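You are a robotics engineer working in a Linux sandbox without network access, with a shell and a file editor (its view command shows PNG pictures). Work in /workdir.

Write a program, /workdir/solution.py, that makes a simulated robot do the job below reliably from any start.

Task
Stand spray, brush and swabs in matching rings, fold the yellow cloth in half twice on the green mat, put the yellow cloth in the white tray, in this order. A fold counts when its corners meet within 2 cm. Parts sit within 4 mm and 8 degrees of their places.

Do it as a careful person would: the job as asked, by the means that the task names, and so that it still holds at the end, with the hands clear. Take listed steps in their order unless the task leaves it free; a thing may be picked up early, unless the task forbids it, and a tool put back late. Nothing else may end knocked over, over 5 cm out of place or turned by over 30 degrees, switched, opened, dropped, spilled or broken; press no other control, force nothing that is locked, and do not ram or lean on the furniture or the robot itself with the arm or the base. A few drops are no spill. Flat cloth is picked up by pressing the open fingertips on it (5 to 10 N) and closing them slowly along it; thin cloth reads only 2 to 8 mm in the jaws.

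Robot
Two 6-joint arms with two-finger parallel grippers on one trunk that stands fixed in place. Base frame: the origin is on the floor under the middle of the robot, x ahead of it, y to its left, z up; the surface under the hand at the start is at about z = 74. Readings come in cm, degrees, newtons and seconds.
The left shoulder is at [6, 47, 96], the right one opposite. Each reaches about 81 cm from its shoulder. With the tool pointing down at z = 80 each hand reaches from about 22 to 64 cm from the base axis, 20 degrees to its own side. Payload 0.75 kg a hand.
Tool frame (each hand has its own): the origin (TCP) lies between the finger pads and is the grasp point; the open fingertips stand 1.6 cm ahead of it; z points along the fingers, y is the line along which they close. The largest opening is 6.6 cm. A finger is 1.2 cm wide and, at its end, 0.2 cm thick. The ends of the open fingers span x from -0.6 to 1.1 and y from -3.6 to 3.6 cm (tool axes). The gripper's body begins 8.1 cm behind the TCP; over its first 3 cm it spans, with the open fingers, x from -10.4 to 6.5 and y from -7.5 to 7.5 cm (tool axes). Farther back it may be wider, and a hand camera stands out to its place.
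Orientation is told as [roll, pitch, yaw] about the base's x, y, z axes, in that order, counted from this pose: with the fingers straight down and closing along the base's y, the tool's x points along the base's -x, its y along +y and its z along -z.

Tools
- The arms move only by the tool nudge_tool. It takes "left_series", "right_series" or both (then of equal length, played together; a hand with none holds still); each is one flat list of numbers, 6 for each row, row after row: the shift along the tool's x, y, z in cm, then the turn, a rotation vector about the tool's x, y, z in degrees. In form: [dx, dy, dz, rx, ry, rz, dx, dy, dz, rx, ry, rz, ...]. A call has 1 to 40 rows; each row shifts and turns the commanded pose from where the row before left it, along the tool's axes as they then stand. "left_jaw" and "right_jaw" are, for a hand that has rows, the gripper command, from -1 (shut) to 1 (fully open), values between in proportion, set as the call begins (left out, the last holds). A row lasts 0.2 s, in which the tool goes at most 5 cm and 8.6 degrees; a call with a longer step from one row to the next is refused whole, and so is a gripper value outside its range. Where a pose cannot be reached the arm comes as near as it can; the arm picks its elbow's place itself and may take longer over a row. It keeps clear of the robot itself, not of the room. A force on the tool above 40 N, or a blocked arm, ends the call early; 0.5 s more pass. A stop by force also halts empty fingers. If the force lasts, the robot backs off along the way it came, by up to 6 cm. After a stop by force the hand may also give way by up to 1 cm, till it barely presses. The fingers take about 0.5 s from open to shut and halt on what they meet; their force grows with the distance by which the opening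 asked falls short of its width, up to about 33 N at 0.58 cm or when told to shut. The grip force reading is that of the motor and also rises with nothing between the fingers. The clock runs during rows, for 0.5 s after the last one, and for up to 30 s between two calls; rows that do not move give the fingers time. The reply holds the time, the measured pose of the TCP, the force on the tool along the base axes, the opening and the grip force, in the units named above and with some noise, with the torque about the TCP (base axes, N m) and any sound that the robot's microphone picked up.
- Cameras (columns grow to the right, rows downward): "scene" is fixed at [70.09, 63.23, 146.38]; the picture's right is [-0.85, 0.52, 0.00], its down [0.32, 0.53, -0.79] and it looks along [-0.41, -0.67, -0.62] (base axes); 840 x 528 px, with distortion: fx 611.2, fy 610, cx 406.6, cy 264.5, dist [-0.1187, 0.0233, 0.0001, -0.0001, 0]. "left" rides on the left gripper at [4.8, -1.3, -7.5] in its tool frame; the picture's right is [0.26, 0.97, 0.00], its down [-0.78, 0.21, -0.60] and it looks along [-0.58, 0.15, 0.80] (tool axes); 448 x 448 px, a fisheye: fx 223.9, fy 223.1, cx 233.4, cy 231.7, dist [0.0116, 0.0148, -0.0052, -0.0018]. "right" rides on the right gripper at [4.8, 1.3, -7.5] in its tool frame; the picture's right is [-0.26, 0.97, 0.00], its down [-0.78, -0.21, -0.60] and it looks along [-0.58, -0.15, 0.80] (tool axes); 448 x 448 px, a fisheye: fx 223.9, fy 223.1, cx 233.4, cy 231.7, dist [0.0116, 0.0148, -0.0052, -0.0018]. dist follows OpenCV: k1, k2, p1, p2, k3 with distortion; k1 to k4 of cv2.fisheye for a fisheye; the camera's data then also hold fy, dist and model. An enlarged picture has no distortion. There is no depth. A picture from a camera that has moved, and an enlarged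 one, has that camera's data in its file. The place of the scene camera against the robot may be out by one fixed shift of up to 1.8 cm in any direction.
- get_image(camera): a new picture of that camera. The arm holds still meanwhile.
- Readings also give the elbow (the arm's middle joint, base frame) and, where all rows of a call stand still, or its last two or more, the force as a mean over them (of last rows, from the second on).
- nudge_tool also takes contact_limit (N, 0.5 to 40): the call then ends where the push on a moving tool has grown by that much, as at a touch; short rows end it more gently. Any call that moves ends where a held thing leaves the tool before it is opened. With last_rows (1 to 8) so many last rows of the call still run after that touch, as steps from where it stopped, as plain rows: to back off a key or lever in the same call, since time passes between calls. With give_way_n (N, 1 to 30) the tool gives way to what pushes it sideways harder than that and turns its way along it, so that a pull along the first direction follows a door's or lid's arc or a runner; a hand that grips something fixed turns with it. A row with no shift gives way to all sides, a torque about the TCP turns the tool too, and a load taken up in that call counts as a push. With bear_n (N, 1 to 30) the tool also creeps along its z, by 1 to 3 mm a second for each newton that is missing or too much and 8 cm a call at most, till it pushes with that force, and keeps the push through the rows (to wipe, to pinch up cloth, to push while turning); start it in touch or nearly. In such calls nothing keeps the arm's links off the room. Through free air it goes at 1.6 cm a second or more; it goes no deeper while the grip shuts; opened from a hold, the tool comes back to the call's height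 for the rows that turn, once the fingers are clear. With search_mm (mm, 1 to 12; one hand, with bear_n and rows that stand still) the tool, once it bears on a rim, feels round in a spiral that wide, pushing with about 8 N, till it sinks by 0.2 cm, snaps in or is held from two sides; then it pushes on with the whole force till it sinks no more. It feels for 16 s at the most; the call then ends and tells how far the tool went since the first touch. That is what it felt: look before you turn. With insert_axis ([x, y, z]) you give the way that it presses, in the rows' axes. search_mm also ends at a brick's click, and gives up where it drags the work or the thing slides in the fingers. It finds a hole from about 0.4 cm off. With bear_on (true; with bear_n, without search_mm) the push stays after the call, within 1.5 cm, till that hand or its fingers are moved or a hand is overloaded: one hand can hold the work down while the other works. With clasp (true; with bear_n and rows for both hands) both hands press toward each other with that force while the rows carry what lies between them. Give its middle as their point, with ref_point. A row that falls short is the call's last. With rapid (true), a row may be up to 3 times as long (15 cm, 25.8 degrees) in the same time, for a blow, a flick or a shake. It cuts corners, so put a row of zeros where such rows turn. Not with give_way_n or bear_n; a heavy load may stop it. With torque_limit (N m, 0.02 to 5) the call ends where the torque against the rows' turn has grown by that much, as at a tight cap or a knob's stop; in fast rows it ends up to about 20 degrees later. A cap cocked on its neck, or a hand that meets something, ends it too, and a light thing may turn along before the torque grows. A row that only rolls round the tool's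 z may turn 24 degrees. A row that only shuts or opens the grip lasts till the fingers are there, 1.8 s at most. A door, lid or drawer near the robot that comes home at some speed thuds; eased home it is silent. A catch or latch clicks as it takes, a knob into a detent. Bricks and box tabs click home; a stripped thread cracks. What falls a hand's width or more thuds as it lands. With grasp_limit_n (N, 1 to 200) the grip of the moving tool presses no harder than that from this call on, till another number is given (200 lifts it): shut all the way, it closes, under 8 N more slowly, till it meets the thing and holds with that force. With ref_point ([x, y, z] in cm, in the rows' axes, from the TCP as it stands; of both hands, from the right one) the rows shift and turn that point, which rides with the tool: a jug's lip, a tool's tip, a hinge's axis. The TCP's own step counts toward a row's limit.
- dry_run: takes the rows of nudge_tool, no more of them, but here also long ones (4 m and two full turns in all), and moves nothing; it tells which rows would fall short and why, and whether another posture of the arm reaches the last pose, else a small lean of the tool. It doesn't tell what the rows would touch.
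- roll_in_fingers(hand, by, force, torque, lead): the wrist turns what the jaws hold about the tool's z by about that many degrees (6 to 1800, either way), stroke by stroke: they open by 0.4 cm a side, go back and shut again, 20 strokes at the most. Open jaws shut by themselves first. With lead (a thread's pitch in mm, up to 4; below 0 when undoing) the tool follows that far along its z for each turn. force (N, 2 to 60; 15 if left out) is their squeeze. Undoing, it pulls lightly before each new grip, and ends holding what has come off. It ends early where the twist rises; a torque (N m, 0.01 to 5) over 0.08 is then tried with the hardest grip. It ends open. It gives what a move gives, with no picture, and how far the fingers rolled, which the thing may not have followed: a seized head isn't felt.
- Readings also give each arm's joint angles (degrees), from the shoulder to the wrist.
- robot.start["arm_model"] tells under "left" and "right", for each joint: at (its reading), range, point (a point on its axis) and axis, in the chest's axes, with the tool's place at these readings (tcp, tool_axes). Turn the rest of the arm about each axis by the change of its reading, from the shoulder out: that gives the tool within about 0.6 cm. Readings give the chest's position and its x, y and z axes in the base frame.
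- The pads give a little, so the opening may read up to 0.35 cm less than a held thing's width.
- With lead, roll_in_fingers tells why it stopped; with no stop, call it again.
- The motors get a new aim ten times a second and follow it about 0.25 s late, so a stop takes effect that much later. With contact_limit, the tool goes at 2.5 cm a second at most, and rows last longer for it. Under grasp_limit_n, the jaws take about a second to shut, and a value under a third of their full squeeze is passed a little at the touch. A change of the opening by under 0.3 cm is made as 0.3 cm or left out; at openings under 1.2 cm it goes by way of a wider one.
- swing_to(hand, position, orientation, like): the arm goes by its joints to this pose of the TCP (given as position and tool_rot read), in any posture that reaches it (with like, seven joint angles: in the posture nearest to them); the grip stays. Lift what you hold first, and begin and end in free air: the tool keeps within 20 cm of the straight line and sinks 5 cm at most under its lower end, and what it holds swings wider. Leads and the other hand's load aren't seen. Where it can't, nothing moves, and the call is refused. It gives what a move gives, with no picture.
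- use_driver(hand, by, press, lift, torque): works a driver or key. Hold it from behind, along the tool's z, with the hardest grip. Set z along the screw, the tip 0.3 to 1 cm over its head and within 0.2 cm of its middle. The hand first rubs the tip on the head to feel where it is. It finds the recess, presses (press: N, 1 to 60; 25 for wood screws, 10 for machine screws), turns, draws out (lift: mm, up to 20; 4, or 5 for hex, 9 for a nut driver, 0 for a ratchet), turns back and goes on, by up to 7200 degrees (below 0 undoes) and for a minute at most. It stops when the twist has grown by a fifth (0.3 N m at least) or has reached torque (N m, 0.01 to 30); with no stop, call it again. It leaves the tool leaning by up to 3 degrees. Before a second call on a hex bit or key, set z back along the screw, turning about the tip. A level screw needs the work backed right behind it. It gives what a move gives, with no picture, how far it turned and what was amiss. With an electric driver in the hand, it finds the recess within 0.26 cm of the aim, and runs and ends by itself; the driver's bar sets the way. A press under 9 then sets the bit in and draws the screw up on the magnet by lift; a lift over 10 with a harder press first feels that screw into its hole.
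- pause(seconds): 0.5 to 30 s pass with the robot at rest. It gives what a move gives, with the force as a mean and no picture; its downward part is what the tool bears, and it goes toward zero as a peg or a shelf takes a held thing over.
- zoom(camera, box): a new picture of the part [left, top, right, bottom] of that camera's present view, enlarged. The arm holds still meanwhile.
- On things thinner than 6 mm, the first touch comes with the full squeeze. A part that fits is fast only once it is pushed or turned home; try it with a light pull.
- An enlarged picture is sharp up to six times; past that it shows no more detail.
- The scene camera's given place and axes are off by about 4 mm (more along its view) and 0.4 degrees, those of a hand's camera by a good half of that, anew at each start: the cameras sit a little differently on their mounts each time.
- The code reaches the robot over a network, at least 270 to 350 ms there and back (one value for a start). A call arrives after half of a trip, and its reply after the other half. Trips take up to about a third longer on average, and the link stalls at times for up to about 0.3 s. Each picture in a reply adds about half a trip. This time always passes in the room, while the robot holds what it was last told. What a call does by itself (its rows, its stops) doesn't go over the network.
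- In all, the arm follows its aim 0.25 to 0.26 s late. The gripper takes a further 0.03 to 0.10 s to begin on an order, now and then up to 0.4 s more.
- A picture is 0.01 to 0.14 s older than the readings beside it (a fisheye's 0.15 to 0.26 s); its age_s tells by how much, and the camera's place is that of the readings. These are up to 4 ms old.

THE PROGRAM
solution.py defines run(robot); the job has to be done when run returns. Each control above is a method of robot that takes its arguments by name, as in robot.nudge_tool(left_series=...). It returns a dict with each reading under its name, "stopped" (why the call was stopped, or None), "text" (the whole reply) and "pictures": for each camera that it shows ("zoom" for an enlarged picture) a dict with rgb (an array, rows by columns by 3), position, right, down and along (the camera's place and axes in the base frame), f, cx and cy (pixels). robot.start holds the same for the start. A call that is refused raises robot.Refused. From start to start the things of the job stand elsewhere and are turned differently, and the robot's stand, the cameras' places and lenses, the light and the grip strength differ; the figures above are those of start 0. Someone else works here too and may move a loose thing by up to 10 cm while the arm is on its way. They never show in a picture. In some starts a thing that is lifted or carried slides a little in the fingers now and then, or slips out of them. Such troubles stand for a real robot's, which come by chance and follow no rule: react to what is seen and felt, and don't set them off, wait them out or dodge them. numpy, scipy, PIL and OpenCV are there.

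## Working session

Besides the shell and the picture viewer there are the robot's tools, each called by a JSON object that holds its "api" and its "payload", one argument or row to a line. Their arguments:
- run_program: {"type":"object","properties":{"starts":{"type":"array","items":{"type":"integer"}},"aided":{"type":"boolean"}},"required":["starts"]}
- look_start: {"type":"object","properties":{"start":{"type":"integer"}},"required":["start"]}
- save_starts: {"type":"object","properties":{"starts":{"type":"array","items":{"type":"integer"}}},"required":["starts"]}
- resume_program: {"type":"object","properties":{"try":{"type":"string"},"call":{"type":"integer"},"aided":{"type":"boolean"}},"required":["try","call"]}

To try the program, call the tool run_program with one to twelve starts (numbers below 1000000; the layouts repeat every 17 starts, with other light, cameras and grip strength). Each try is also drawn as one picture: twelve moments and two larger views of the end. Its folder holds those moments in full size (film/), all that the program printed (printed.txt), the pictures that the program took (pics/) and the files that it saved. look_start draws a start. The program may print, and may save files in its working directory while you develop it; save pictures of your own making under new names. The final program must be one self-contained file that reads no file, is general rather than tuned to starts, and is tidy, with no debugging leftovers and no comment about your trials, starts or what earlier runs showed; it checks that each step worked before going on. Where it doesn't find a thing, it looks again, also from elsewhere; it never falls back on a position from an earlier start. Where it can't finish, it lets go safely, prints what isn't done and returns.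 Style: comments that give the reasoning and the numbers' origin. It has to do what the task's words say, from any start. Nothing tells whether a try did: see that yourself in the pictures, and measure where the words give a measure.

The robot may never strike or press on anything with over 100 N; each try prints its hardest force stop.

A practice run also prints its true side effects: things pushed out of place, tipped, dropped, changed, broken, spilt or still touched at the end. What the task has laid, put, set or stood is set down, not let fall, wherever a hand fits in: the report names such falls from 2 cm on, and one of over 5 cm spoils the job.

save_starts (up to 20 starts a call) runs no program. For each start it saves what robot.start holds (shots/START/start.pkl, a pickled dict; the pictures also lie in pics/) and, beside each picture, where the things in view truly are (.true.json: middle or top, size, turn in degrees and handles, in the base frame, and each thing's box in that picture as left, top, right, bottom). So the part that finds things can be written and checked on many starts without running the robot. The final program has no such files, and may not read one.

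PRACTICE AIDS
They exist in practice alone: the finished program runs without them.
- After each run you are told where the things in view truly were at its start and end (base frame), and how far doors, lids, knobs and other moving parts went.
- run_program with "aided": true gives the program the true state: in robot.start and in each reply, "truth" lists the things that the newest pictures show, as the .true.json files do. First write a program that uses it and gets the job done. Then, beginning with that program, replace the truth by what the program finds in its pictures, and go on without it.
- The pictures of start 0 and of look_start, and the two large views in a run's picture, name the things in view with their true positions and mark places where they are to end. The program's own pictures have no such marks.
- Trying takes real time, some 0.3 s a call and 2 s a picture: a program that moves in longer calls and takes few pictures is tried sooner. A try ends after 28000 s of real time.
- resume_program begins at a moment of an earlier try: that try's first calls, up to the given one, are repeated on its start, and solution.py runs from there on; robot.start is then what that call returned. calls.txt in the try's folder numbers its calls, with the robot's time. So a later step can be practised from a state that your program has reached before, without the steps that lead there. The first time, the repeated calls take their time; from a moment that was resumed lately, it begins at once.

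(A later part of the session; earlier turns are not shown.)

```bash
cd /workdir/src; cat e_items.py; diff e_items.py e_try.py; grep -E 'TRY|HOME|RESULT|TROUBLE|BLOCKED' ../runs/013_start7/out.txt | tail -9; ls ../runs/013_start7 | head -50
```

```text
# ---------------------------------------------------------------- the job

PAD = np.array([0.0, 0.0, 0.6])   # the middle of the pads' flat ends, in the tool frame
TRAVEL = TABLE + 16.5             # at this height of the TCP the whole hand clears the standing spray


class Job:
    def __init__(self, robot):
        self.rig = Rig(robot)
        self.left, self.right = self.rig.hands
        self.mat = self.tray = None
        self.outlines = []
        self.places = {}   # item: (foot, axis) as last seen

    def locate(self, hand, spread=(0.4, 1.5)):
        """Correct a hand's pose by what its camera sees of the mat; returns the corrected view."""
        view = self.rig.look(hand)
        about = hand.pose[0]
        shift, rotation, count = register(view, self.outlines, about, spread)
        P('locate', hand.name, shift, turn_vector(rotation), count)  # dbg
        if count < 60:
            return view
        hand.correct(shift, rotation)
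        return view.moved(shift, rotation, about)

    def survey(self):
        """Find the mat, and calibrate all three cameras on it."""
        scene = self.rig.look()
        self.mat = find_mat(scene)
        self.outlines = [(False, *self.mat.outline())]
        self.rig.move({hand: [(self.mat.middle + [-10, 13 * hand.side, 18], tool_axes(0))] for hand in self.rig.hands},
                      step=4.5, hold=1)
        for hand in self.rig.hands:
            self.locate(hand, (2.0, 5.0))
        # The arms know the base frame better than the scene camera does, so the mat is placed by them.
        common = at_height((self.left.shift + self.right.shift) / 2, 0)
        self.mat = Mat(self.mat.middle - common, self.mat.yaw)
        self.outlines = [(False, *self.mat.outline())]
        for hand in self.rig.hands:
            hand.correct(-common, np.eye(3))
        self.rig.scene_error = register(scene, self.outlines, scene.eye, (2.0, 0.5))[:2]
        P('mat', self.mat.middle, self.mat.yaw, self.left.shift, self.right.shift)  # dbg

    def travel(self, hand, pose, **options):
        """Go to a pose by way of the travelling height."""
        here = hand.pose
        path = [(at_height(here[0], max(here[0][2], TRAVEL)), here[1]),
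                (at_height(pose[0], max(pose[0][2], TRAVEL)), pose[1]), pose]
        return self.rig.move({hand: path}, hold=1, **options)

    def overview(self, spot, yaw=None):
        """Look at a spot from above and in front, with the fingers out of the way below it in the picture."""
        hand = self.right
        yaw = bearing(spot - hand.shoulder) if yaw is None else yaw
        self.travel(hand, (at_height(spot, TABLE + 19) - heading(yaw) * 9, tool_axes(yaw, 25)),
                    jaws={hand: FULL_OPENING}, step=4.0)
        return [self.locate(hand), self.rig.look()]

    def work_area(self):
        grid = table_grid(self.right.shoulder, 80, 0.4)
        return grid[(length(grid - at_height(self.right.shoulder, TABLE)) < 80) & (grid[:, 0] > 20)]

    def find_things(self, views):
        grid = self.work_area()
        grid = grid[~self.tray.holds(grid, 0.5) & (length(grid - self.tray.foot) < 40)]
        for item in ITEMS:
            if item in self.done:
                continue
            foot, mark = find_standing(views, item, grid)
            foot, axis, fit = fit_item(views[:1], item, foot, UP, (1, 1, 0.3), 0.1, 0.8)
            P('found', item.name, foot, round(mark, 2), round(fit, 2), TRUE(NAMES[item.name]))  # dbg
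            self.places[item] = foot, UP

    def obstacles(self, but):
        return np.concatenate([self.tray.surface()] + [item.surface(*place) for item, place in self.places.items()
                                                       if item is not but])

    def plan_grip(self, item):
        """The axes and opening that leave most room round an upright item.

        The tool leans 25 degrees or more in the plane of its pads: that gives reach, keeps the pads along
        the item and keeps the housing on the robot's side of it.
        """
        hand, foot = self.right, self.places[item][0]
        others, radial = self.obstacles(item), bearing(foot - hand.shoulder)
        best = -np.inf, None, None
        for yaw in radial + np.arange(-70, 71, 7):
            for lean in range(25, 55, 3):
                pose = self.grip_pose(item, foot, tool_axes(yaw, lean))
                if not (hand.reaches(pose) and hand.reaches(raised(pose, 6))):
                    continue
                for play in (1.1, 0.8, 0.5):
                    opening = 2 * (item.radius + play)
                    room = min(clearance(p, opening, others) for p in (pose, backed(pose, 2), backed(pose, 5)))
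                    mark = min(room, 1.2) + 0.6 * play - 0.004 * abs(yaw - radial) - 0.015 * lean
                    if mark > best[0]:
                        best = mark, pose[1], opening
                        P_ = room, yaw, lean, play  # dbg
        P('plan', item.name, P_)  # dbg
        return best[1:]

    @staticmethod
    def grip_pose(item, foot, axes):
        return foot + UP * item.grip - axes @ PAD, axes

    def see_item(self, item, foot, axis, spread, lean, reach, enlarge=False):
        hand = self.right
        view = self.rig.look(hand)
        foot, axis, fit = fit_item([view], item, foot, axis, spread, lean, reach)
        if enlarge:
            close = self.rig.enlarge(hand, view, [foot, foot + axis * item.grip], item.radius + 0.4)
            f2, a2, fit = fit_item([close], item, foot, axis, spread, lean, 0.4)
            P('  zoom changes', f2 - foot, np.degrees(a2 - axis))  # dbg
            foot, axis = f2, a2
        P('see', item.name, foot, np.degrees(axis[:2]), round(fit, 2), TRUE(NAMES[item.name]))  # dbg
        return foot, axis, fit

    def pick(self, item):
        hand, rig = self.right, self.rig
        axes, opening = self.plan_grip(item)
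        foot = self.places[item][0]
        self.travel(hand, backed(self.grip_pose(item, foot, axes), 9), jaws={hand: opening})
        for back in (3.0, 0.0, 0.0):
            foot, _, fit = self.see_item(item, foot, UP, (0.8, 0.8, 0.4), 0.5, 1.2 if back else 0.6)
            pose = backed(self.grip_pose(item, foot, axes), back)
            if length(pose[0] - hand.pose[0]) > 1:
                rig.move({hand: [pose]}, step=1.5, hold=1)
            if not back:
                rig.settle({hand: pose})
        SHOW('at grip', hand)  # dbg
        rig.stay([hand], 4, jaws={hand: 0}, grasp_limit_n=25)
        SHOW('gripped', hand)  # dbg
        return self.in_hand(foot, UP)

    def in_hand(self, foot, axis):
        point, axes = self.right.pose
        return (foot - point) @ axes, axis @ axes

    def in_world(self, held):
        point, axes = self.right.pose
        return point + axes @ held[0], axes @ held[1]

    def see_held(self, item, held):
        foot, axis, fit = self.see_item(item, *self.in_world(held), (0.4, 0.4, 0.4), 5.0, 0.8, enlarge=True)
        new = self.in_hand(foot, axis)
        P('   in hand', new[0], np.degrees(new[1]), 'change', new[0] - held[0], np.degrees(new[1] - held[1]))  # dbg
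        return new

    @staticmethod
    def upright_pose(held, foot, yaw):
        """The pose, at about that yaw, in which a held item stands upright with its foot at a place."""
        lean = np.degrees(np.arctan2(-held[1][0], -held[1][2]))
        axes = tool_axes(yaw, lean)
        axes = turn_between(axes @ held[1], UP) @ axes
        return foot - axes @ held[0], axes

    def plan_release(self, item, held):
        hand, ring = self.right, self.tray.ring(item)
        others, radial = self.obstacles(item), bearing(ring - hand.shoulder)
        others = others[length((others - ring)[:, :2]) > item.rim + 0.1]

        def mark(yaw):
            pose = self.upright_pose(held, ring, yaw)
            if not (hand.reaches(pose) and hand.reaches(raised(pose, 9))):
                return -np.inf
            room = min(clearance(p, 2 * item.radius + 1.2, others) for p in (pose, raised(pose, 3), backed(pose, 3)))
            return min(room, 1.5) - 0.01 * abs(yaw - radial)

        return max(radial + np.arange(-70, 71, 5), key=mark)

    def see_ring(self, item, ring, held, spread, reach):
        hand = self.right
        view = self.rig.look(hand)
        close = self.rig.enlarge(hand, view, [ring, ring + UP * RING_HEIGHT], item.rim + 0.6)
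        for v in (view, close):
            v.block(item.surface(*self.in_world(held)), margin=0.01 * v.f[0])
            x, fit = fit_edges([v], lambda x, view: item.ring_outline(ring + x, UP, view.eye), spread, reach)
            ring, reach = ring + x, 0.4
            P('ring', item.name, ring, round(fit, 2))  # dbg
        return ring

    def insert(self, item, held):
        hand, rig = self.right, self.rig
        rig.move({hand: [raised(hand.pose, 9.5)]}, step=1.5, hold=1)
        held = self.see_held(item, held)
        ring, yaw = self.tray.ring(item), self.plan_release(item, held)
        P('release yaw', yaw)
        rig.move({hand: [self.upright_pose(held, at_height(ring, TABLE + 9.5), yaw)]}, step=2.0, hold=1)
        held = self.see_held(item, held)
        ring = self.see_ring(item, ring, held, (0.6, 0.6, 0.4), 1.0)
        for gap in (1.5, 0.7, 0.35):
            pose = self.upright_pose(held, ring + UP * (RING_HEIGHT + gap), yaw)
            rig.move({hand: [pose]}, step=0.8, hold=1)
            foot, axis = self.in_world(held)
            P('miss', gap, ring + UP * (RING_HEIGHT + gap) - foot, np.degrees(axis[:2]))  # dbg
            ring = self.see_ring(item, ring, held, (0.2, 0.2, 0.05), 0.4)
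        for _ in range(4):
            foot, axis = self.in_world(held)
            miss = ring + UP * RING_HEIGHT - foot
            P('miss', miss, np.degrees(axis[:2]))  # dbg
            if length(miss[:2]) < 0.035:
                break
            rig.move({hand: [(hand.pose[0] + np.r_[miss[:2], 0], hand.pose[1])]}, hold=1)
        close = rig.enlarge(hand, rig.look(hand), [ring + UP * 1.5, ring + UP * 6], item.rim + 0.4)
        side = rig.enlarge(None, self.scene, [ring, ring + UP * 6], 3)
        foot, axis = self.in_world(held)
        _pickle.dump((vars(close), vars(side), ring, foot, axis, hand.pose, hand.opening), open(f'hover_{item.name}.pkl', 'wb'))
        start = hand.pose
        for depth in (0.4, 0.8, 1.3, 2.2, 3.0, 3.6):
            goal = self.in_hand(foot, axis)
            rig.move({hand: [raised(start, -depth)]}, step=0.4, hold=1, pressing=True)
            f, a = self.in_world(held)
            P('down', depth, ring + UP * RING_HEIGHT - f, np.degrees(a[:2]), LOG.calls[-1]['right']['F'])  # dbg
            if hand.pose[0][2] - (start[0][2] - depth) > 0.55:
                break
        rig.enlarge(None, self.scene, [ring, ring + UP * 6], 3)
        self.see_held(item, held)
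        rig.move({hand: [hand.pose]}, hold=1)
        if f[2] > ring[2] + 2.5:
            P('BLOCKED'); rig.move({hand: [raised(hand.pose, 2)]}); rig.stay([hand], 2, bear_n=1) if 0 else None
            raise Trouble('blocked')
        rig.stay([hand], 4, jaws={hand: 2 * item.radius + 1.4})
        rig.move({hand: [raised(backed(hand.pose, 2), 1), raised(backed(hand.pose, 8), 2)]}, step=1.0)
        self.places[item] = ring, UP
        self.done.add(item)
        rig.look(hand)
        P('RESULT', item.name, TRUE(NAMES[item.name]), TRUE('white tray'))  # dbg


NAMES = dict(spray='screen spray', brush='dust brush', swabs='swab tube')


def run(robot):
    robot = LOG.wrap(robot); LOG.drawing = True
    try:
        job = Job(robot); job.done = set()
        job.survey()
        job.rig.move({job.left: [(job.mat.middle + [-15, 28, 22], tool_axes(0))]}, step=4.5)
        job.scene = job.rig.look()
        job.tray = find_tray([job.scene], job.work_area())
        views = job.overview(job.tray.foot + heading(job.tray.yaw) * 8)
        job.tray, fit = job.tray.fitted(views[:1]); P('tray', job.tray.foot, job.tray.yaw, fit)
        job.find_things(views)
        for item in ITEMS:
            job.insert(item, job.pick(item))
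    except Exception as e:
        import traceback; P('TROUBLE', traceback.format_exc()[-600:])
    finally:
        LOG.save()
191,193c191,198
<         for gap in (1.5, 0.7, 0.35):
<             pose = self.upright_pose(held, ring + UP * (RING_HEIGHT + gap), yaw)
<             rig.move({hand: [pose]}, step=0.8, hold=1)
---
>         offs = [(0, 0), (.15, 0), (0, .15), (-.15, 0), (0, -.15), (.28, 0), (0, .28), (-.28, 0), (0, -.28)] + [(0, 0)] * 5
>         for k, off in enumerate(offs):
>             off = np.r_[off, 0]
>             rig.move({hand: [self.upright_pose(held, ring + off + UP * (RING_HEIGHT + 2.2), yaw)]}, step=0.8, hold=1)
>             if k: held = self.see_held(item, held)
>             rig.move({hand: [self.upright_pose(held, ring + off + UP * (RING_HEIGHT + 1.1), yaw)]}, step=0.5, hold=1)
>             ring = self.see_ring(item, ring, held, (0.3, 0.3, 0.05), 0.5)
>             rig.move({hand: [self.upright_pose(held, ring + off + UP * (RING_HEIGHT + 0.25), yaw)]}, step=0.3, hold=1)
195,211c200,204
<             P('miss', gap, ring + UP * (RING_HEIGHT + gap) - foot, np.degrees(axis[:2]))  # dbg
<             ring = self.see_ring(item, ring, held, (0.2, 0.2, 0.05), 0.4)
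<         for _ in range(4):
<             foot, axis = self.in_world(held)
<             miss = ring + UP * RING_HEIGHT - foot
<             P('miss', miss, np.degrees(axis[:2]))  # dbg
<             if length(miss[:2]) < 0.035:
<                 break
<             rig.move({hand: [(hand.pose[0] + np.r_[miss[:2], 0], hand.pose[1])]}, hold=1)
<         close = rig.enlarge(hand, rig.look(hand), [ring + UP * 1.5, ring + UP * 6], item.rim + 0.4)
<         side = rig.enlarge(None, self.scene, [ring, ring + UP * 6], 3)
<         foot, axis = self.in_world(held)
<         _pickle.dump((vars(close), vars(side), ring, foot, axis, hand.pose, hand.opening), open(f'hover_{item.name}.pkl', 'wb'))
<         start = hand.pose
<         for depth in (0.4, 0.8, 1.3, 2.2, 3.0, 3.6):
<             goal = self.in_hand(foot, axis)
<             rig.move({hand: [raised(start, -depth)]}, step=0.4, hold=1, pressing=True)
---
>             if k in (0, 1, 2):
>                 close = rig.enlarge(hand, rig.look(hand), [ring + UP * 1.5, ring + UP * 6], item.rim + 0.4)
>                 side = rig.enlarge(None, self.scene, [ring, ring + UP * 6], 3)
>                 _pickle.dump((vars(close), vars(side), ring, foot, axis, hand.pose, hand.opening), open(f'hover_{item.name}_{k}.pkl', 'wb'))
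>             rig.move({hand: [self.upright_pose(held, ring + off + UP * (RING_HEIGHT - 0.7), yaw)]}, step=0.2, hold=1, pressing=True)
213,215c206,209
<             P('down', depth, ring + UP * RING_HEIGHT - f, np.degrees(a[:2]), LOG.calls[-1]['right']['F'])  # dbg
<             if hand.pose[0][2] - (start[0][2] - depth) > 0.55:
<                 break
---
>             P('TRY', item.name, off[:2], foot - ring - UP * RING_HEIGHT, f - ring - UP * RING_HEIGHT, LOG.calls[-1]['right']['F'], TRUE('white tray'))
>             if k >= 9 and (f - ring)[2] < RING_HEIGHT - 0.45: break
>         rig.move({hand: [self.upright_pose(held, ring - UP * 0.3, yaw)]}, step=0.3, hold=1, pressing=True)
>         f, a = self.in_world(held); P('HOME', f - ring)
#290 t=344 TRY swabs [-0.15  0.  ] [-0.13 -0.04  0.45] [0.5  0.36 0.33] [-4.2, -1.4, 13.2] ([40.3, -25.8, 75.7], 0)
#298 t=353 TRY swabs [ 0.   -0.15] [ 0.27 -0.24  0.44] [ 0.5  -0.05  0.41] [-0.9, 0.1, 13.1] ([40.3, -25.8, 75.7], 0)
#306 t=363 TRY swabs [0.28 0.  ] [0.59 0.05 0.63] [ 0.33  0.18 -0.42] [1.0, 0.3, 8.7] ([40.1, -26.0, 75.7], 0)
#314 t=373 TRY swabs [0.   0.28] [0.14 0.25 0.33] [-0.06  0.33 -0.48] [-0.1, 0.4, 5.3] ([40.1, -26.0, 75.7], 0)
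#322 t=382 TRY swabs [-0.28  0.  ] [-0.52 -0.02  0.23] [-0.11  0.01 -0.48] [-4.5, 0.1, 3.0] ([40.0, -26.1, 75.7], 0)
#330 t=392 TRY swabs [ 0.   -0.28] [-0.03 -0.25  0.28] [ 0.12 -0.12 -0.49] [-3.2, -0.6, 3.1] ([40.0, -26.1, 75.7], 0)
#338 t=401 TRY swabs [0 0] [0.04 0.04 0.32] [ 0.14  0.04 -0.46] [-4.1, -0.3, 5.3] ([40.0, -26.1, 75.7], 0)
#339 t=404 HOME [1.54 0.53 2.35]
#346 t=412 RESULT swabs ([56.9, -30.2, 75.4], 90) ([40.0, -26.1, 75.7], 0)
calls.txt
dbg_009_001.png
dbg_009_002.png
dbg_009_003.png
dbg_009_004.png
dbg_011_005.png
dbg_013_006.png
dbg_015_007.png
dbg_020_008.png
dbg_021_009.png
dbg_023_010.png
dbg_024_011.png
dbg_026_012.png
dbg_026_013.png
dbg_030_014.png
dbg_030_015.png
dbg_037_016.png
dbg_038_017.png
dbg_041_018.png
dbg_041_019.png
dbg_048_020.png
dbg_049_021.png
dbg_052_022.png
dbg_052_023.png
dbg_059_024.png
dbg_060_025.png
dbg_063_026.png
dbg_063_027.png
dbg_067_028.png
dbg_068_029.png
dbg_071_030.png
dbg_071_031.png
dbg_075_032.png
dbg_076_033.png
dbg_079_034.png
dbg_079_035.png
dbg_083_036.png
dbg_084_037.png
dbg_087_038.png
dbg_087_039.png
dbg_091_040.png
dbg_092_041.png
dbg_095_042.png
dbg_095_043.png
dbg_099_044.png
dbg_100_045.png
dbg_103_046.png
dbg_103_047.png
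dbg_107_048.png
dbg_108_049.png
```

```bash
cd /workdir; sed -n '/#233 /,/#272 /p' runs/013_start7/out.txt; ls runs/013_start7/dbg_2[4-6]*; cat dev/mont.py; python3 dev/mont.py /tmp/m.png 5 300 runs/013_start7/dbg_2[345]*.png runs/013_start7/dbg_26[0-4]*.png
```

```text
#233 t=279 RESULT brush ([50.4, -26.1, 78.6], 0) ([40.3, -25.8, 75.7], 0)
#233 t=279 plan swabs (np.float64(1.964950377423066), np.float64(34.94661039758718), 25, 1.1)
#235 t=282 see swabs [ 60.88 -25.9   73.6 ] [-0.1   0.17] 1.0 ([60.5, -25.8, 78.0], 0)
#237 t=284 see swabs [ 60.79 -25.91  73.81] [-0.12  0.23] 1.0 ([60.5, -25.8, 78.0], 0)
#238 t=286   miss r [-0.1   0.05 -0.11] [ 0.1 -0.1 -0.1]
#239 t=288   miss r [ 0.07 -0.    0.14] [-0.  -0.2 -0. ]
#241 t=289 see swabs [ 60.79 -25.9   73.91] [-0.18  0.14] 1.0 ([60.5, -25.8, 78.0], 0)
#241 t=289   miss r [-0.04  0.05  0.18] [0.1 0.3 0. ]
#242 t=291   miss r [-0.06 -0.07  0.09] [-0.2  0.3  0.3]
#242 t=291 at grip r [ 60.64 -25.97  79.56] [ -0.1 -25.4  34.7] gap 4.95 lag [0.66 0.38 2.26] F [3.5, 1.5, -2.6]
#243 t=293 gripped r [ 60.53 -25.89  79.67] [  0.3 -25.   34.6] gap 2.65 lag [0.77 0.3  2.15] F [-1.0, -0.9, -0.8]
#246 t=296   zoom changes [-0.07 -0.02  0.18] [ 0.13  0.01 -0.  ]
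#246 t=296 see swabs [ 60.58 -25.66  83.53] [1.   0.14] 1.0 ([60.5, -25.5, 87.5], 1)
#246 t=296    in hand [ 2.12 -0.05  5.05] [-24.47   0.22 -51.81] change [-0.12  0.13 -0.26] [-0.26 -0.09  0.12]
#246 t=296 release yaw 48.559927967947765
#249 t=299   zoom changes [-0.08 -0.03  0.14] [-0.06 -0.09  0.  ]
#249 t=299 see swabs [ 51.74 -31.67  83.37] [0.03 0.12] 1.0 ([51.6, -31.6, 87.3], 1)
#249 t=299    in hand [ 2.21 -0.01  5.03] [-24.6    0.08 -51.75] change [ 0.09  0.05 -0.02] [-0.13 -0.14  0.06]
#251 t=299 ring swabs [ 51.81 -31.53  74.14] 0.3
#251 t=299 ring swabs [ 51.93 -31.34  73.92] 0.14
#255 t=305 ring swabs [ 51.77 -31.32  73.92] 0.38
#255 t=305 ring swabs [ 51.76 -31.28  73.92] 0.29
#260 t=312 TRY swabs [0 0] [ 0.23 -0.03  0.57] [0.53 0.26 0.47] [-1.8, -1.5, 16.5] ([40.3, -25.8, 75.7], 0)
#263 t=314   zoom changes [-0.09 -0.05  0.25] [ 1.25  0.88 -0.11]
#263 t=314 see swabs [ 51.59 -31.47  78.71] [3.63 3.44] 0.94 ([51.7, -31.1, 82.7], 5)
#263 t=314    in hand [ 2.48 -0.    4.86] [-28.73  -0.17 -49.57] change [ 0.26  0.01 -0.16] [-4.13 -0.24  2.17]
#266 t=316 ring swabs [ 51.95 -31.21  73.92] 0.38
#266 t=316 ring swabs [ 52.   -31.11  73.92] 0.23
#271 t=323 TRY swabs [0.15 0.  ] [ 0.26 -0.04  0.57] [0.7  0.28 0.49] [-1.8, 0.1, 13.4] ([40.3, -25.8, 75.7], 0)
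#274 t=325   zoom changes [0.08 0.05 0.01] [-1.97 -1.04  0.09]
#274 t=325 see swabs [ 51.9  -31.14  78.89] [0.38 1.7 ] 0.89 ([51.8, -30.8, 83.0], 4)
#274 t=325    in hand [ 2.66 -0.06  4.87] [-30.13   0.4  -48.73] change [ 0.18 -0.06  0.01] [-1.41  0.57  0.84]
#277 t=327 ring swabs [ 51.95 -31.22  73.91] 0.36
#277 t=327 ring swabs [ 51.94 -31.21  73.92] 0.21
#282 t=334 TRY swabs [0.   0.15] [-0.04  0.19  0.42] [0.42 0.32 0.34] [-4.3, -0.1, 13.7] ([40.3, -25.8, 75.7], 0)
#285 t=336   zoom changes [0.   0.   0.08] [-0.6  -0.05  0.04]
#285 t=336 see swabs [ 51.73 -31.63  78.99] [2.97 3.58] 0.89 ([51.9, -31.2, 83.0], 6)
#285 t=336    in hand [ 2.87 -0.05  4.65] [-33.57   0.57 -46.43] change [ 0.22  0.01 -0.22] [-3.44  0.17  2.3 ]
#288 t=339 ring swabs [ 52.08 -31.17  73.93] 0.38
#288 t=339 ring swabs [ 52.12 -31.15  73.94] 0.19
#290 t=344 TRY swabs [-0.15  0.  ] [-0.13 -0.04  0.45] [0.5  0.36 0.33] [-4.2, -1.4, 13.2] ([40.3, -25.8, 75.7], 0)
#293 t=346   zoom changes [-0.08 -0.06  0.19] [ 1.12  0.83 -0.09]
#293 t=346 see swabs [ 51.82 -31.61  78.91] [2.98 3.57] 0.86 ([52.0, -31.1, 82.9], 7)
#293 t=346    in hand [ 3.16 -0.07  4.36] [-37.19   0.7  -43.58] change [ 0.28 -0.02 -0.29] [-3.62  0.14  2.85]
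#296 t=348 ring swabs [ 52.23 -31.04  73.93] 0.36
#296 t=348 ring swabs [ 52.25 -31.    73.92] 0.28
#298 t=353 TRY swabs [ 0.   -0.15] [ 0.27 -0.24  0.44] [ 0.5  -0.05  0.41] [-0.9, 0.1, 13.1] ([40.3, -25.8, 75.7], 0)
#301 t=355   zoom changes [-0.08 -0.05  0.14] [ 1.34  0.95 -0.14]
#301 t=355 see swabs [ 52.16 -31.24  79.08] [4.53 3.46] 1.0 ([52.4, -30.8, 83.0], 5)
#301 t=355    in hand [ 3.23 -0.01  4.1 ] [-40.89  -0.26 -40.14] change [ 0.08  0.07 -0.26] [-3.7  -0.96  3.45]
#304 t=358 ring swabs [ 52.32 -30.88  73.93] 0.3
#304 t=358 ring swabs [ 52.37 -30.9   73.94] 0.17
#306 t=363 TRY swabs [0.28 0.  ] [0.59 0.05 0.63] [ 0.33  0.18 -0.42] [1.0, 0.3, 8.7] ([40.1, -26.0, 75.7], 0)
#309 t=365   zoom changes [-0.03 -0.02  0.09] [-0.05 -0.03  0.  ]
#309 t=365 see swabs [ 52.   -30.7   78.55] [0.73 0.94] 1.0 ([52.0, -30.4, 82.5], 0)
#309 t=365    in hand [ 3.3  -0.07  4.1 ] [-41.28   0.08 -39.73] change [ 0.07 -0.06  0.  ] [-0.39  0.34  0.4 ]
#312 t=367 ring swabs [ 52.45 -30.78  73.94] 0.17
#312 t=367 ring swabs [ 52.48 -30.78  73.95] 0.15
#314 t=373 TRY swabs [0.   0.28] [0.14 0.25 0.33] [-0.06  0.33 -0.48] [-0.1, 0.4, 5.3] ([40.1, -26.0, 75.7], 0)
#317 t=374   zoom changes [-0.07 -0.04  0.07] [ 0.1  -0.01 -0.  ]
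#317 t=374 see swabs [ 51.87 -30.78  78.91] [ 0.59 -0.25] 1.0 ([51.9, -30.6, 82.9], 1)
#317 t=374    in hand [ 3.33 -0.02  4.08] [-41.24   0.01 -39.78] change [ 0.03  0.05 -0.03] [ 0.04 -0.08 -0.04]
#320 t=377 ring swabs [ 52.47 -30.78  73.96] 0.21
#320 t=377 ring swabs [ 52.45 -30.65  73.95] 0.17
#322 t=382 TRY swabs [-0.28  0.  ] [-0.52 -0.02  0.23] [-0.11  0.01 -0.48] [-4.5, 0.1, 3.0] ([40.0, -26.1, 75.7], 0)
#325 t=384   zoom changes [-0.04 -0.03  0.1 ] [-0.04 -0.05  0.  ]
#325 t=384 see swabs [ 52.59 -30.98  79.19] [-0.08  0.14] 1.0 ([52.5, -30.7, 83.1], 2)
#325 t=384    in hand [ 3.31 -0.03  4.07] [-41.33  -0.06 -39.69] change [-0.02 -0.   -0.01] [-0.09 -0.07  0.09]
#328 t=387 ring swabs [ 52.44 -30.64  73.96] 0.24
#328 t=387 ring swabs [ 52.43 -30.68  73.96] 0.11
#330 t=392 TRY swabs [ 0.   -0.28] [-0.03 -0.25  0.28] [ 0.12 -0.12 -0.49] [-3.2, -0.6, 3.1] ([40.0, -26.1, 75.7], 0)
#333 t=394   zoom changes [-0.03 -0.02  0.1 ] [-0.12 -0.08  0.  ]
#333 t=394 see swabs [ 52.54 -30.6   79.16] [ 0.13 -0.1 ] 1.0 ([52.5, -30.4, 83.1], 2)
#333 t=394    in hand [ 3.27 -0.07  4.08] [-41.3    0.03 -39.71] change [-0.05 -0.04  0.02] [ 0.02  0.1  -0.02]
#336 t=396 ring swabs [ 52.37 -30.69  73.98] 0.29
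#336 t=396 ring swabs [ 52.22 -30.67  73.97] 0.2
#338 t=401 TRY swabs [0 0] [0.04 0.04 0.32] [ 0.14  0.04 -0.46] [-4.1, -0.3, 5.3] ([40.0, -26.1, 75.7], 0)
#339 t=404 HOME [1.54 0.53 2.35]
#342 t=404   zoom changes [-0.07 -0.04  0.07] [ 1.1   0.82 -0.08]
#342 t=404 see swabs [ 53.19 -30.41  76.35] [4.11 1.25] 0.89 ([53.4, -30.1, 80.4], 3)
#342 t=404    in hand [3.62 0.18 3.62] [-45.71  -2.58 -34.44] change [ 0.35  0.24 -0.47] [-4.41 -2.62  5.27]
#346 t=412 RESULT swabs ([56.9, -30.2, 75.4], 90) ([40.0, -26.1, 75.7], 0)
runs/013_start7/dbg_241_105.png
runs/013_start7/dbg_245_106.png
runs/013_start7/dbg_246_107.png
runs/013_start7/dbg_248_108.png
runs/013_start7/dbg_249_109.png
runs/013_start7/dbg_251_110.png
runs/013_start7/dbg_251_111.png
runs/013_start7/dbg_255_112.png
runs/013_start7/dbg_255_113.png
runs/013_start7/dbg_262_114.png
runs/013_start7/dbg_263_115.png
runs/013_start7/dbg_266_116.png
runs/013_start7/dbg_266_117.png
import sys
from PIL import Image, ImageDraw
def mont(files,out,cols=3,h=None):
    ims=[Image.open(f).convert('RGB') for f in files]
    if h: ims=[m.resize((int(m.width*h/m.height),h),Image.LANCZOS) for m in ims]
    w=max(m.width for m in ims); H=max(m.height for m in ims)
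    rows=(len(ims)+cols-1)//cols
    W=Image.new('RGB',(w*cols,H*rows))
    for i,(m,f) in enumerate(zip(ims,files)):
        ImageDraw.Draw(m).text((3,3),'/'.join(f.split('/')[-3:]).replace('/pics',''),fill=(255,0,255))
        W.paste(m,((i%cols)*w,(i//cols)*H))
    W.save(out)
if __name__=='__main__':
    mont(sys.argv[4:],sys.argv[1],int(sys.argv[2]),int(sys.argv[3]) or None)
```

View /tmp/m.png

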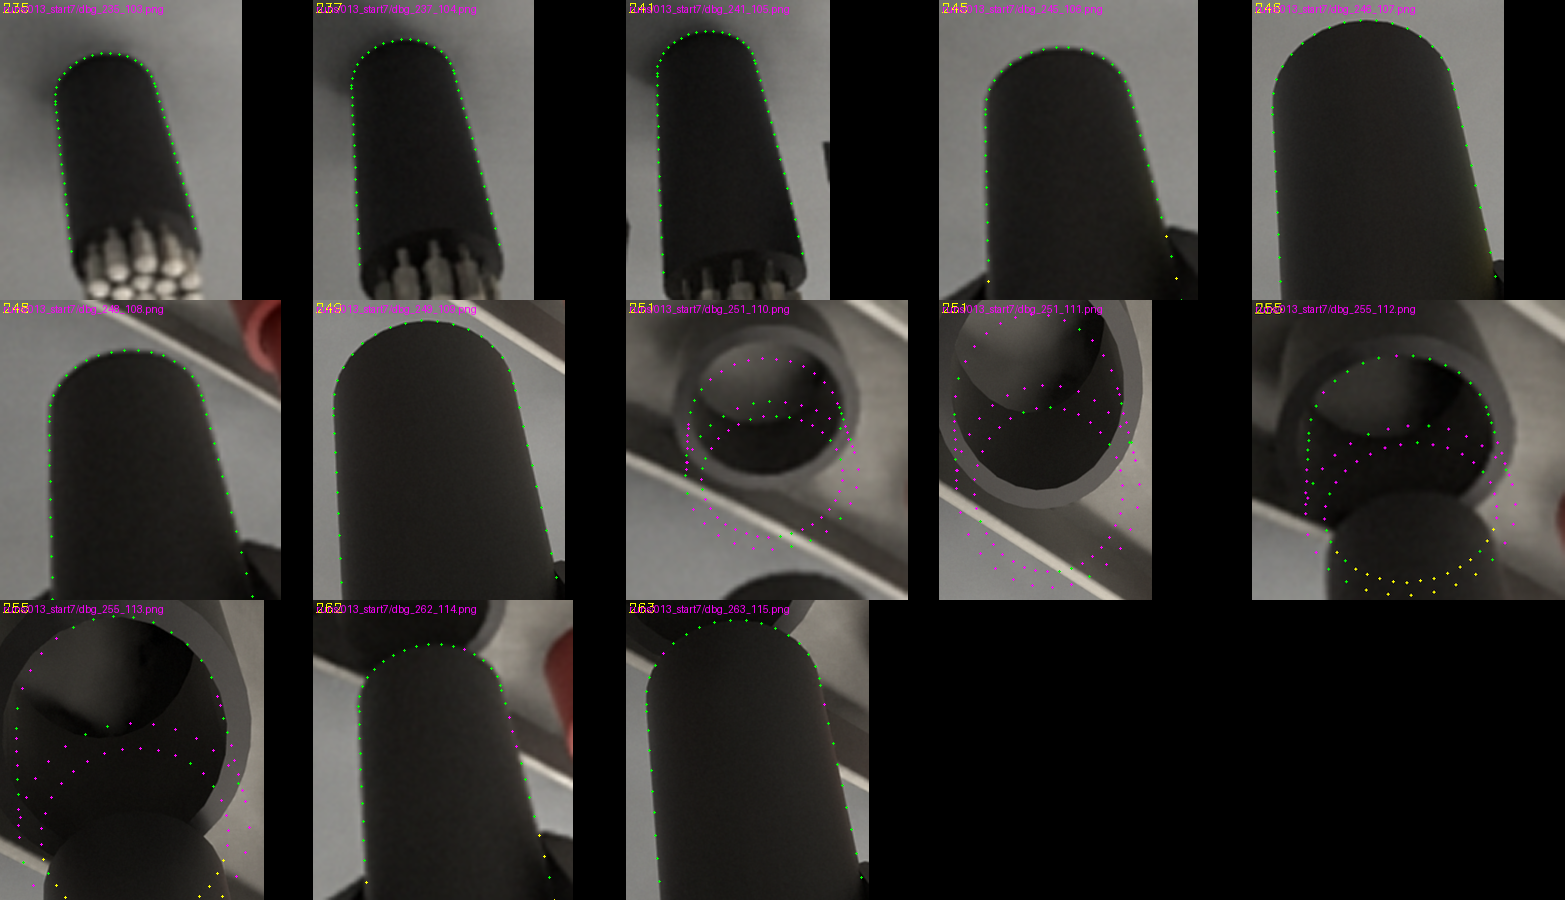

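```bash
cd /workdir; grep -hE ' tray |found' runs/01[23]_start*/out.txt | cut -c1-150; for it in spray brush swabs; do echo $it; grep -hE "ring $it" runs/01[23]_start*/out.txt | awk '{print $NF}' | sort -n | tr '\n' ' ' | cut -c1-900; echo; done; grep -hE 'see ' runs/01[23]_start*/out.txt | sed 's/(\[.*//' | awk '{print $NF}' | sort -n | head -30 | tr '\n' ' '; grep -h 'locate' runs/013*/out.txt; cat runs/013_start5/printed.txt | head; cat dev/lib1.py
```

```text
#6 t=7 tray marks 25 25 120 0.8500524685574344
#9 t=11 tray [ 52.06 -24.92  74.62] -0.3305806369415685 0.8129251700680272
#9 t=11 found spray [ 67.84 -30.56  74.09] 0.44 0.67 ([67.5, -30.7, 79.6], 0)
#9 t=11 found brush [ 62.71 -31.39  73.82] 0.61 1.0 ([62.3, -31.6, 78.2], 0)
#9 t=11 found swabs [ 63.42 -17.27  73.94] 0.77 1.0 ([62.9, -17.7, 78.0], 0)
#6 t=6 tray marks 25 25 96 0.8693333029603283
#9 t=9 tray [ 52.02 -34.98  74.28] 0.23158933072055726 0.8469387755102041
#9 t=9 found spray [ 72.6  -23.77  74.01] 0.78 0.79 ([72.9, -24.1, 79.6], 0)
#9 t=9 found brush [ 60.56 -27.97  73.71] 0.81 1.0 ([60.4, -28.3, 78.2], 0)
#9 t=9 found swabs [ 61.96 -41.47  73.63] 0.91 1.0 ([61.7, -41.7, 78.0], 0)
#6 t=6 tray marks 25 25 99 0.9163618837275461
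#9 t=10 tray [ 52.08 -25.39  74.39] -0.23745888201127485 0.8401360544217688
#9 t=10 found spray [ 67.41 -29.2   73.84] 0.66 0.84 ([67.1, -28.9, 79.6], 0)
#9 t=10 found brush [ 61.39 -40.21  73.74] 0.82 1.0 ([61.1, -39.8, 78.2], 0)
#9 t=10 found swabs [ 60.92 -25.97  73.68] 0.89 1.0 ([60.5, -25.8, 78.0], 0)
#6 t=6 tray marks 25 25 109 0.9147253100936478
#9 t=10 tray [ 52.28 -25.32  74.25] -0.37575239434976254 0.826530612244898
#9 t=10 found spray [ 59.52 -27.32  73.81] 0.72 0.96 ([59.1, -27.2, 79.6], 0)
#9 t=10 found brush [ 72.09 -20.83  73.78] 0.82 1.0 ([71.4, -20.6, 78.2], 0)
#9 t=10 found swabs [ 64.38 -17.49  73.68] 0.89 1.0 ([63.7, -17.4, 78.0], 0)
#6 t=8 tray marks 25 25 128 0.8508045723960034
#9 t=12 tray [ 52.04 -24.92  74.64] -0.29049330007747853 0.8231292517006803
#9 t=12 found spray [ 67.86 -30.55  74.08] 0.45 0.67 ([67.5, -30.7, 79.6], 0)
#9 t=12 found brush [ 62.73 -31.4   73.81] 0.61 1.0 ([62.3, -31.6, 78.2], 0)
#9 t=12 found swabs [ 63.4  -17.26  73.93] 0.78 1.0 ([62.9, -17.7, 78.0], 0)
#6 t=6 tray marks 25 25 98 0.8728433004265744
#9 t=9 tray [ 52.02 -35.01  74.3 ] 0.23858971697698203 0.826530612244898
#9 t=9 found spray [ 72.6  -23.79  74.02] 0.74 0.78 ([72.9, -24.1, 79.6], 0)
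#9 t=9 found brush [ 60.56 -27.98  73.72] 0.82 1.0 ([60.4, -28.3, 78.2], 0)
#9 t=9 found swabs [ 61.96 -41.49  73.66] 0.91 1.0 ([61.7, -41.7, 78.0], 0)
#6 t=6 tray marks 25 25 90 0.8624642518341054
#9 t=10 tray [ 51.99 -25.42  74.45] -1.3505058174106876 0.7006802721088435
#9 t=10 found spray [ 67.44 -29.2   73.87] 0.65 0.92 ([67.1, -28.9, 79.6], 0)
#9 t=10 found brush [ 61.45 -40.22  73.75] 0.8 1.0 ([61.1, -39.8, 78.2], 0)
#9 t=10 found swabs [ 60.97 -25.97  73.68] 0.89 1.0 ([60.5, -25.8, 78.0], 0)
spray
0.72 0.79 0.79 0.8 0.81 0.81 0.81 0.81 0.81 0.82 0.82 0.82 0.82 0.83 0.83 0.83 0.83 0.84 0.84 0.85 0.85 0.85 0.86 0.86 0.86 0.86 0.86 0.86 0.86 0.86 0.86 0.86 0.87 0.87 0.87 0.87 0.87 0.88 0.88 0.88 0.88 0.88 0.89 0.89 0.89 0.89 0.89 0.89 0.89 0.89 0.89 0.9 0.9 0.9 0.9 0.9 0.9 0.9 0.9 0.9 0.9 0.9 0.9 0.9 0.9 0.91 0.91 0.91 0.91 0.92 0.92 0.92 0.92 0.92 0.92 0.92 0.92 0.92 0.92 0.92 0.92 0.92 0.93 0.93 0.93 0.93 0.93 0.93 0.93 0.93 0.93 0.94 0.94 0.94 0.95 0.95 0.95 0.95 

brush
0.19 0.21 0.36 0.49 0.75 0.84 0.85 0.87 0.9 0.91 0.92 0.92 0.92 0.92 0.92 0.92 0.93 0.93 0.93 0.93 0.93 0.93 0.94 0.94 0.94 0.94 0.95 0.95 0.95 0.95 0.95 0.95 0.95 0.96 0.96 0.96 0.96 0.96 0.96 0.96 0.96 0.96 0.97 0.97 0.97 0.97 0.97 0.97 0.98 0.99 0.99 0.99 0.99 0.99 0.99 0.99 0.99 0.99 0.99 0.99 1.0 1.0 1.0 1.0 1.0 1.0 

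swabs
0.11 0.14 0.15 0.17 0.17 0.17 0.18 0.19 0.19 0.19 0.2 0.2 0.2 0.21 0.21 0.21 0.21 0.22 0.23 0.23 0.23 0.23 0.24 0.24 0.25 0.25 0.25 0.26 0.26 0.27 0.28 0.28 0.29 0.29 0.3 0.3 0.3 0.31 0.31 0.31 0.31 0.32 0.33 0.33 0.34 0.35 0.35 0.36 0.36 0.36 0.37 0.38 0.38 0.38 0.38 0.38 0.38 0.38 0.41 0.41 0.46 0.47 0.48 0.49 0.51 0.81 

0.21 0.44 0.47 0.49 0.5 0.56 0.64 0.72 0.72 0.72 0.76 0.79 0.8 0.8 0.81 0.81 0.82 0.83 0.83 0.84 0.85 0.86 0.86 0.86 0.89 0.89 0.89 0.89 0.89 0.9 #3 t=5 locate left [-0.16  1.79 -0.06] [-0.35 -0.95  0.2 ] 321
#4 t=5 locate right [ 0.13  1.44 -0.26] [-1.89  1.02  0.  ] 302
#8 t=12 locate right [0.   0.23 0.16] [ 1.49  0.13 -0.13] 77
#3 t=3 locate left [ 0.18 -0.22 -0.55] [ 0.25 -1.12 -0.02] 335
#4 t=3 locate right [0.09 0.11 0.28] [-0.26 -0.63  2.27] 293
#8 t=9 locate right [-0.04 -0.11 -0.11] [-0.66  0.1   0.32] 122
#3 t=3 locate left [ 0.19  1.03 -0.41] [-2.49  2.32  3.69] 331
#4 t=3 locate right [0.15 0.84 0.01] [-0.24  0.01  0.94] 308
#8 t=10 locate right [ 0.01 -0.09 -0.06] [-0.51 -0.26  0.11] 77
import pickle, time, os, re
R0=np.diag([-1.,1,-1]); H=('left','right'); up=np.array([0,0,1.])
SH={'left':np.array([6,47,96.]),'right':np.array([6,-47,96.])}
SG={'left':1,'right':-1}
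START=int(re.findall(r'start(\d+)',os.getcwd())[0]) if 'start' in os.getcwd() else 0
VAR=START//17
LOGF=open('out.txt','w') if 'start' in os.getcwd() else None
def P(*a): print(*a,file=LOGF,flush=True)
def rz(a): return rv([0,0,a])
def dirv(a): return np.array([np.cos(np.radians(a)),np.sin(np.radians(a)),0])
def ori(yaw,tilt=0,az=None):
    if az is None: az=yaw
    return rv(dirv(az-90)*tilt)@rz(yaw)@R0
def reach(h,p,R): return np.linalg.norm(p-20*R[:,2]-SH[h])
def need_tilt(h,p,yaw,az=None,lim=59.3):
    for t in range(0,70):
        if reach(h,p,ori(yaw,t,az))<lim: return t
    return 70
class B:
    """all poses are true (world) poses; off[h]=(dp,dR) maps readings to world"""
    def __init__(s,robot):
        s.r=robot; s.last=robot.start; s.log=[]; s.truth={}; s.scene=None
        s.note(robot.start,'start')
        if 'scene' in robot.start.get('pictures',{}): s.scene=View(robot.start['pictures']['scene'])
        s.off={h:(np.zeros(3),np.zeros(3)) for h in H}
        s.cmd={h:s.read(h) for h in H}; s.models=[]
    def note(s,r,what):
        if 'left_position' in r: s.last=r
        for t in r.get('truth',[]) or []:
            s.truth[t['name']+('_top' if 'top' in t else '')]=t
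        s.log.append((what,{k:(v if k!='pictures' else {c:{a:b for a,b in p.items() if a!='rgb'} for c,p in v.items()}) for k,v in r.items()}))
        return r
    def read(s,h):
        return np.array(s.last[h+'_position'],float),Rot.from_euler('xyz',s.last[h+'_tool_rot'],degrees=True).as_matrix()@R0
    def pose(s,h):
        p,R=s.read(h); return p+s.off[h][0],rv(s.off[h][1])@R
    def toread(s,h,t): return np.array(t[0],float)-s.off[h][0],rv(-s.off[h][1])@t[1]
    def gap(s,h): return s.last[h+'_finger_gap']
    def show(s,tag,hs=H):
        r=s.last
        for h in hs:
            p,R=s.pose(h); P(f"#{len(s.log)-1} {tag} t={r['clock']} {h[0]} p={p} rot={Rot.from_matrix(R@R0).as_euler('xyz',degrees=True).round(1)} F={r[h+'_wrist_force']} gap={r[h+'_finger_gap']} gf={r[h+'_gripper_force']} {r['stopped'] or ''}")
    def raw(s,paths,jaw={},step=3.0,astep=7.0,hold=0,**kw):
        rows={h:[] for h in paths}; cur={h:s.cmd[h] for h in paths}
        for k in range(len(next(iter(paths.values())))):
            n=1
            for h in paths:
                p,R=paths[h][k]
                n=max(n,int(np.ceil(np.linalg.norm(p-cur[h][0])/step)),int(np.ceil(np.linalg.norm(logr(cur[h][1].T@R))/astep)))
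            for h in paths:
                p,R=paths[h][k]; p0,Rr=cur[h]; w=logr(Rr.T@R)/n
                for i in range(n):
                    rows[h].append(list(Rr.T@(p-p0)/n)+list(w)); Rr=Rr@rv(w)
                cur[h]=(np.array(p,float),R)
        for h in paths: rows[h]+= [[0]*6]*hold
        N=len(next(iter(rows.values())))
        for i in range(0,N,40):
            a={h+'_series':[round(float(x),4) for r in rows[h][i:i+40] for x in r] for h in paths}
            a.update({h+'_jaw':float(np.clip(jaw[h]/6.6*2-1,-1,1)) for h in jaw})
            r=s.note(s.r.nudge_tool(**a,**kw),'nudge')
            if r['stopped']: P('STOP',r['stopped']); break
        s.cmd.update(cur)
        extra=[l for l in r['text'].split('\n') if not re.match('(clock|left_|right_|chest|left joints|right joints)',l)]
        if extra: P('   text:',extra)
        return r
    def path(s,paths,**kw): return s.raw({h:[s.toread(h,t) for t in ts] for h,ts in paths.items()},**kw)
    def fix(s,tg,n=1,tol=0.12,gain=0.85):
        for _ in range(n):
            e={h:tg[h][0]-s.pose(h)[0] for h in tg}; w={h:logr(tg[h][1]@s.pose(h)[1].T) for h in tg}
            if max(np.linalg.norm(x) for x in e.values())<tol and max(np.linalg.norm(x) for x in w.values())<0.7: break
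            s.raw({h:[(s.cmd[h][0]+gain*e[h],rv(gain*w[h])@s.cmd[h][1])] for h in tg},hold=1)
    def go(s,tg,fix=0,**kw):
        r=s.path({h:[t] for h,t in tg.items()},**kw); s.fix(tg,fix); return r
    def rel(s,d,**kw):
        return s.raw({h:[(s.cmd[h][0]+np.array(v,float),s.cmd[h][1])] for h,v in d.items()},**kw)
    def still(s,hs,n=2,jaw={},**kw):
        return s.raw({h:[s.cmd[h]] for h in hs},jaw=jaw,hold=n-1,**kw)
    def anchor(s,hs,lag=(0,0,0)):
        for h in hs: s.cmd[h]=(s.read(h)[0]+np.array(lag),s.cmd[h][1])
    def img(s,c):
        v=View(s.note(s.r.get_image(camera=c),'img')['pictures'][c])
        if c=='scene': s.scene=v
        return v
    def locate(s,h,sp=0.8,sr=5,models=None):
        v=s.img(h); p=s.read(h)[0]; v=v.moved(*s.off[h],about=p)
        x,i=fit_view(v,models or s.models,p+s.off[h][0],sp,sr)
        P('locate',h,x,i['n'],i['tot'],round(i['rms'],2),i['sd'])
        s.off[h]=(s.off[h][0]+x[:3],logr(rv(x[3:])@rv(s.off[h][1])))
        return v.moved(x[:3],x[3:],about=p+s.off[h][0]-x[:3])
    def zoom_at(s,Q,half=8):
        if s.scene is None: s.img('scene')
        u=s.scene.project(Q)[0]; d=np.linalg.norm(np.array(Q)-s.scene.pos); a=half*s.scene.f[0]/d
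        b=[max(0,u[0]-a*1.59),max(0,u[1]-a),min(840,u[0]+a*1.59),min(528,u[1]+a)]
        return View(s.note(s.r.zoom(camera='scene',box=[int(x) for x in b]),'zoom')['pictures']['zoom'])
    def cloth(s,tag=''):
        t=s.truth['yellow cloth']; c=np.array(t['own_corners'])
        P(tag,'cloth',c.tolist(),'open',t['lies_open'],'top',t['top_z'],'dL',(c[3]-c[0])[:2].round(1),'dR',(c[2]-c[1])[:2].round(1),'max %.1f'%max(np.linalg.norm(a-b) for a in c for b in c)); return c
    def setup(s):
        m=np.array(s.truth['green mat_top']['top']); s.mat=('mat',*rect_pts(m,41.6),74.2)
        s.go({h:(m+[-10,SG[h]*13,18],ori(0)) for h in H},step=4.5,hold=1)
        X=[];D=[]
        for h in H:
            v=s.locate(h,models=[s.mat]); x,d=cloth_model(v); k=(np.abs(x-m[:2]).max(1)<21)&(SG[h]*(x[:,1]-m[1])>-3); X.append(x[k]); D.append(d[k])
        s.models=[s.mat,('cloth',*smooth_outline(np.concatenate(X),np.concatenate(D)),74.35)]
    def save(s): pickle.dump(s.log,open('log.pkl','wb'))
def frame(c):
    u=(c[3]-c[0]+c[2]-c[1]); u[2]=0; u/=np.linalg.norm(u); v=np.cross([0,0,1],u); return u,v,np.degrees(np.arctan2(u[1],u[0]))
def tip_tcp(q,R,z=74.2):
    """TCP such that the lowest fingertip corner's midpoint is over q at height z"""
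    c=[R@np.array([x,0,1.6]) for x in (-.6,.6)]; low=min(c,key=lambda a:a[2]); mid=R@np.array([0,0,1.6])
    return np.array([q[0]-mid[0],q[1]-mid[1],z-low[2]])
def run(robot):
    b=B(robot)
    try: exp(b)
    finally: b.save()
def pinch(b,inner,out,Rs,W,step=1.0,look=True,press=7):
    hs=list(inner); tg={h:(tip_tcp(inner[h]+out[h]*W/2,Rs[h]),Rs[h]) for h in hs}
    b.go({h:(tg[h][0]+up*4,tg[h][1]) for h in hs},jaw={h:W for h in hs},hold=1,step=4)
    if look:
        for h in hs: b.locate(h,0.4,1.5)
    t2={h:(tg[h][0]+up*1.0,tg[h][1]) for h in hs}
    b.go(t2,fix=2,hold=1); b.show('near',hs)
    b.rel({h:-up*1.2 for h in hs},step=.6)
    b.still(hs,n=8,bear_n=press); b.show('bear',hs)
    w=W
    while w>0:
        w2=w-step if w-step>1.25 else 0
        b.rel({h:-out[h]*(w-max(w2,.4))/2 for h in hs},jaw={h:w2 for h in hs},bear_n=press,step=.26,grasp_limit_n=25); w=w2
    b.still(hs,n=2,jaw={h:0 for h in hs}); b.show('shut',hs)
    tips={h:tip(b,h) for h in hs}
    b.raw({h:[(b.cmd[h][0]-b.cmd[h][1][:,2]*2+up*2,b.cmd[h][1])] for h in hs},step=1.,hold=1)
    for h in hs:
        z=b.cmd[h][1][:,2]; s=(b.read(h)[0][2]+0.7-b.cmd[h][0][2])/z[2]; b.cmd[h]=(b.cmd[h][0]+s*z,b.cmd[h][1])
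    b.show('lift',hs); return tips
def tip(b,h):
    p,R=b.pose(h); return p+R[:,2]*1.4
def at_tip(q,R): return (q-R[:,2]*1.4,R)
def smooth(x): x=np.clip(x,0,1); return x*x*(3-2*x)
```

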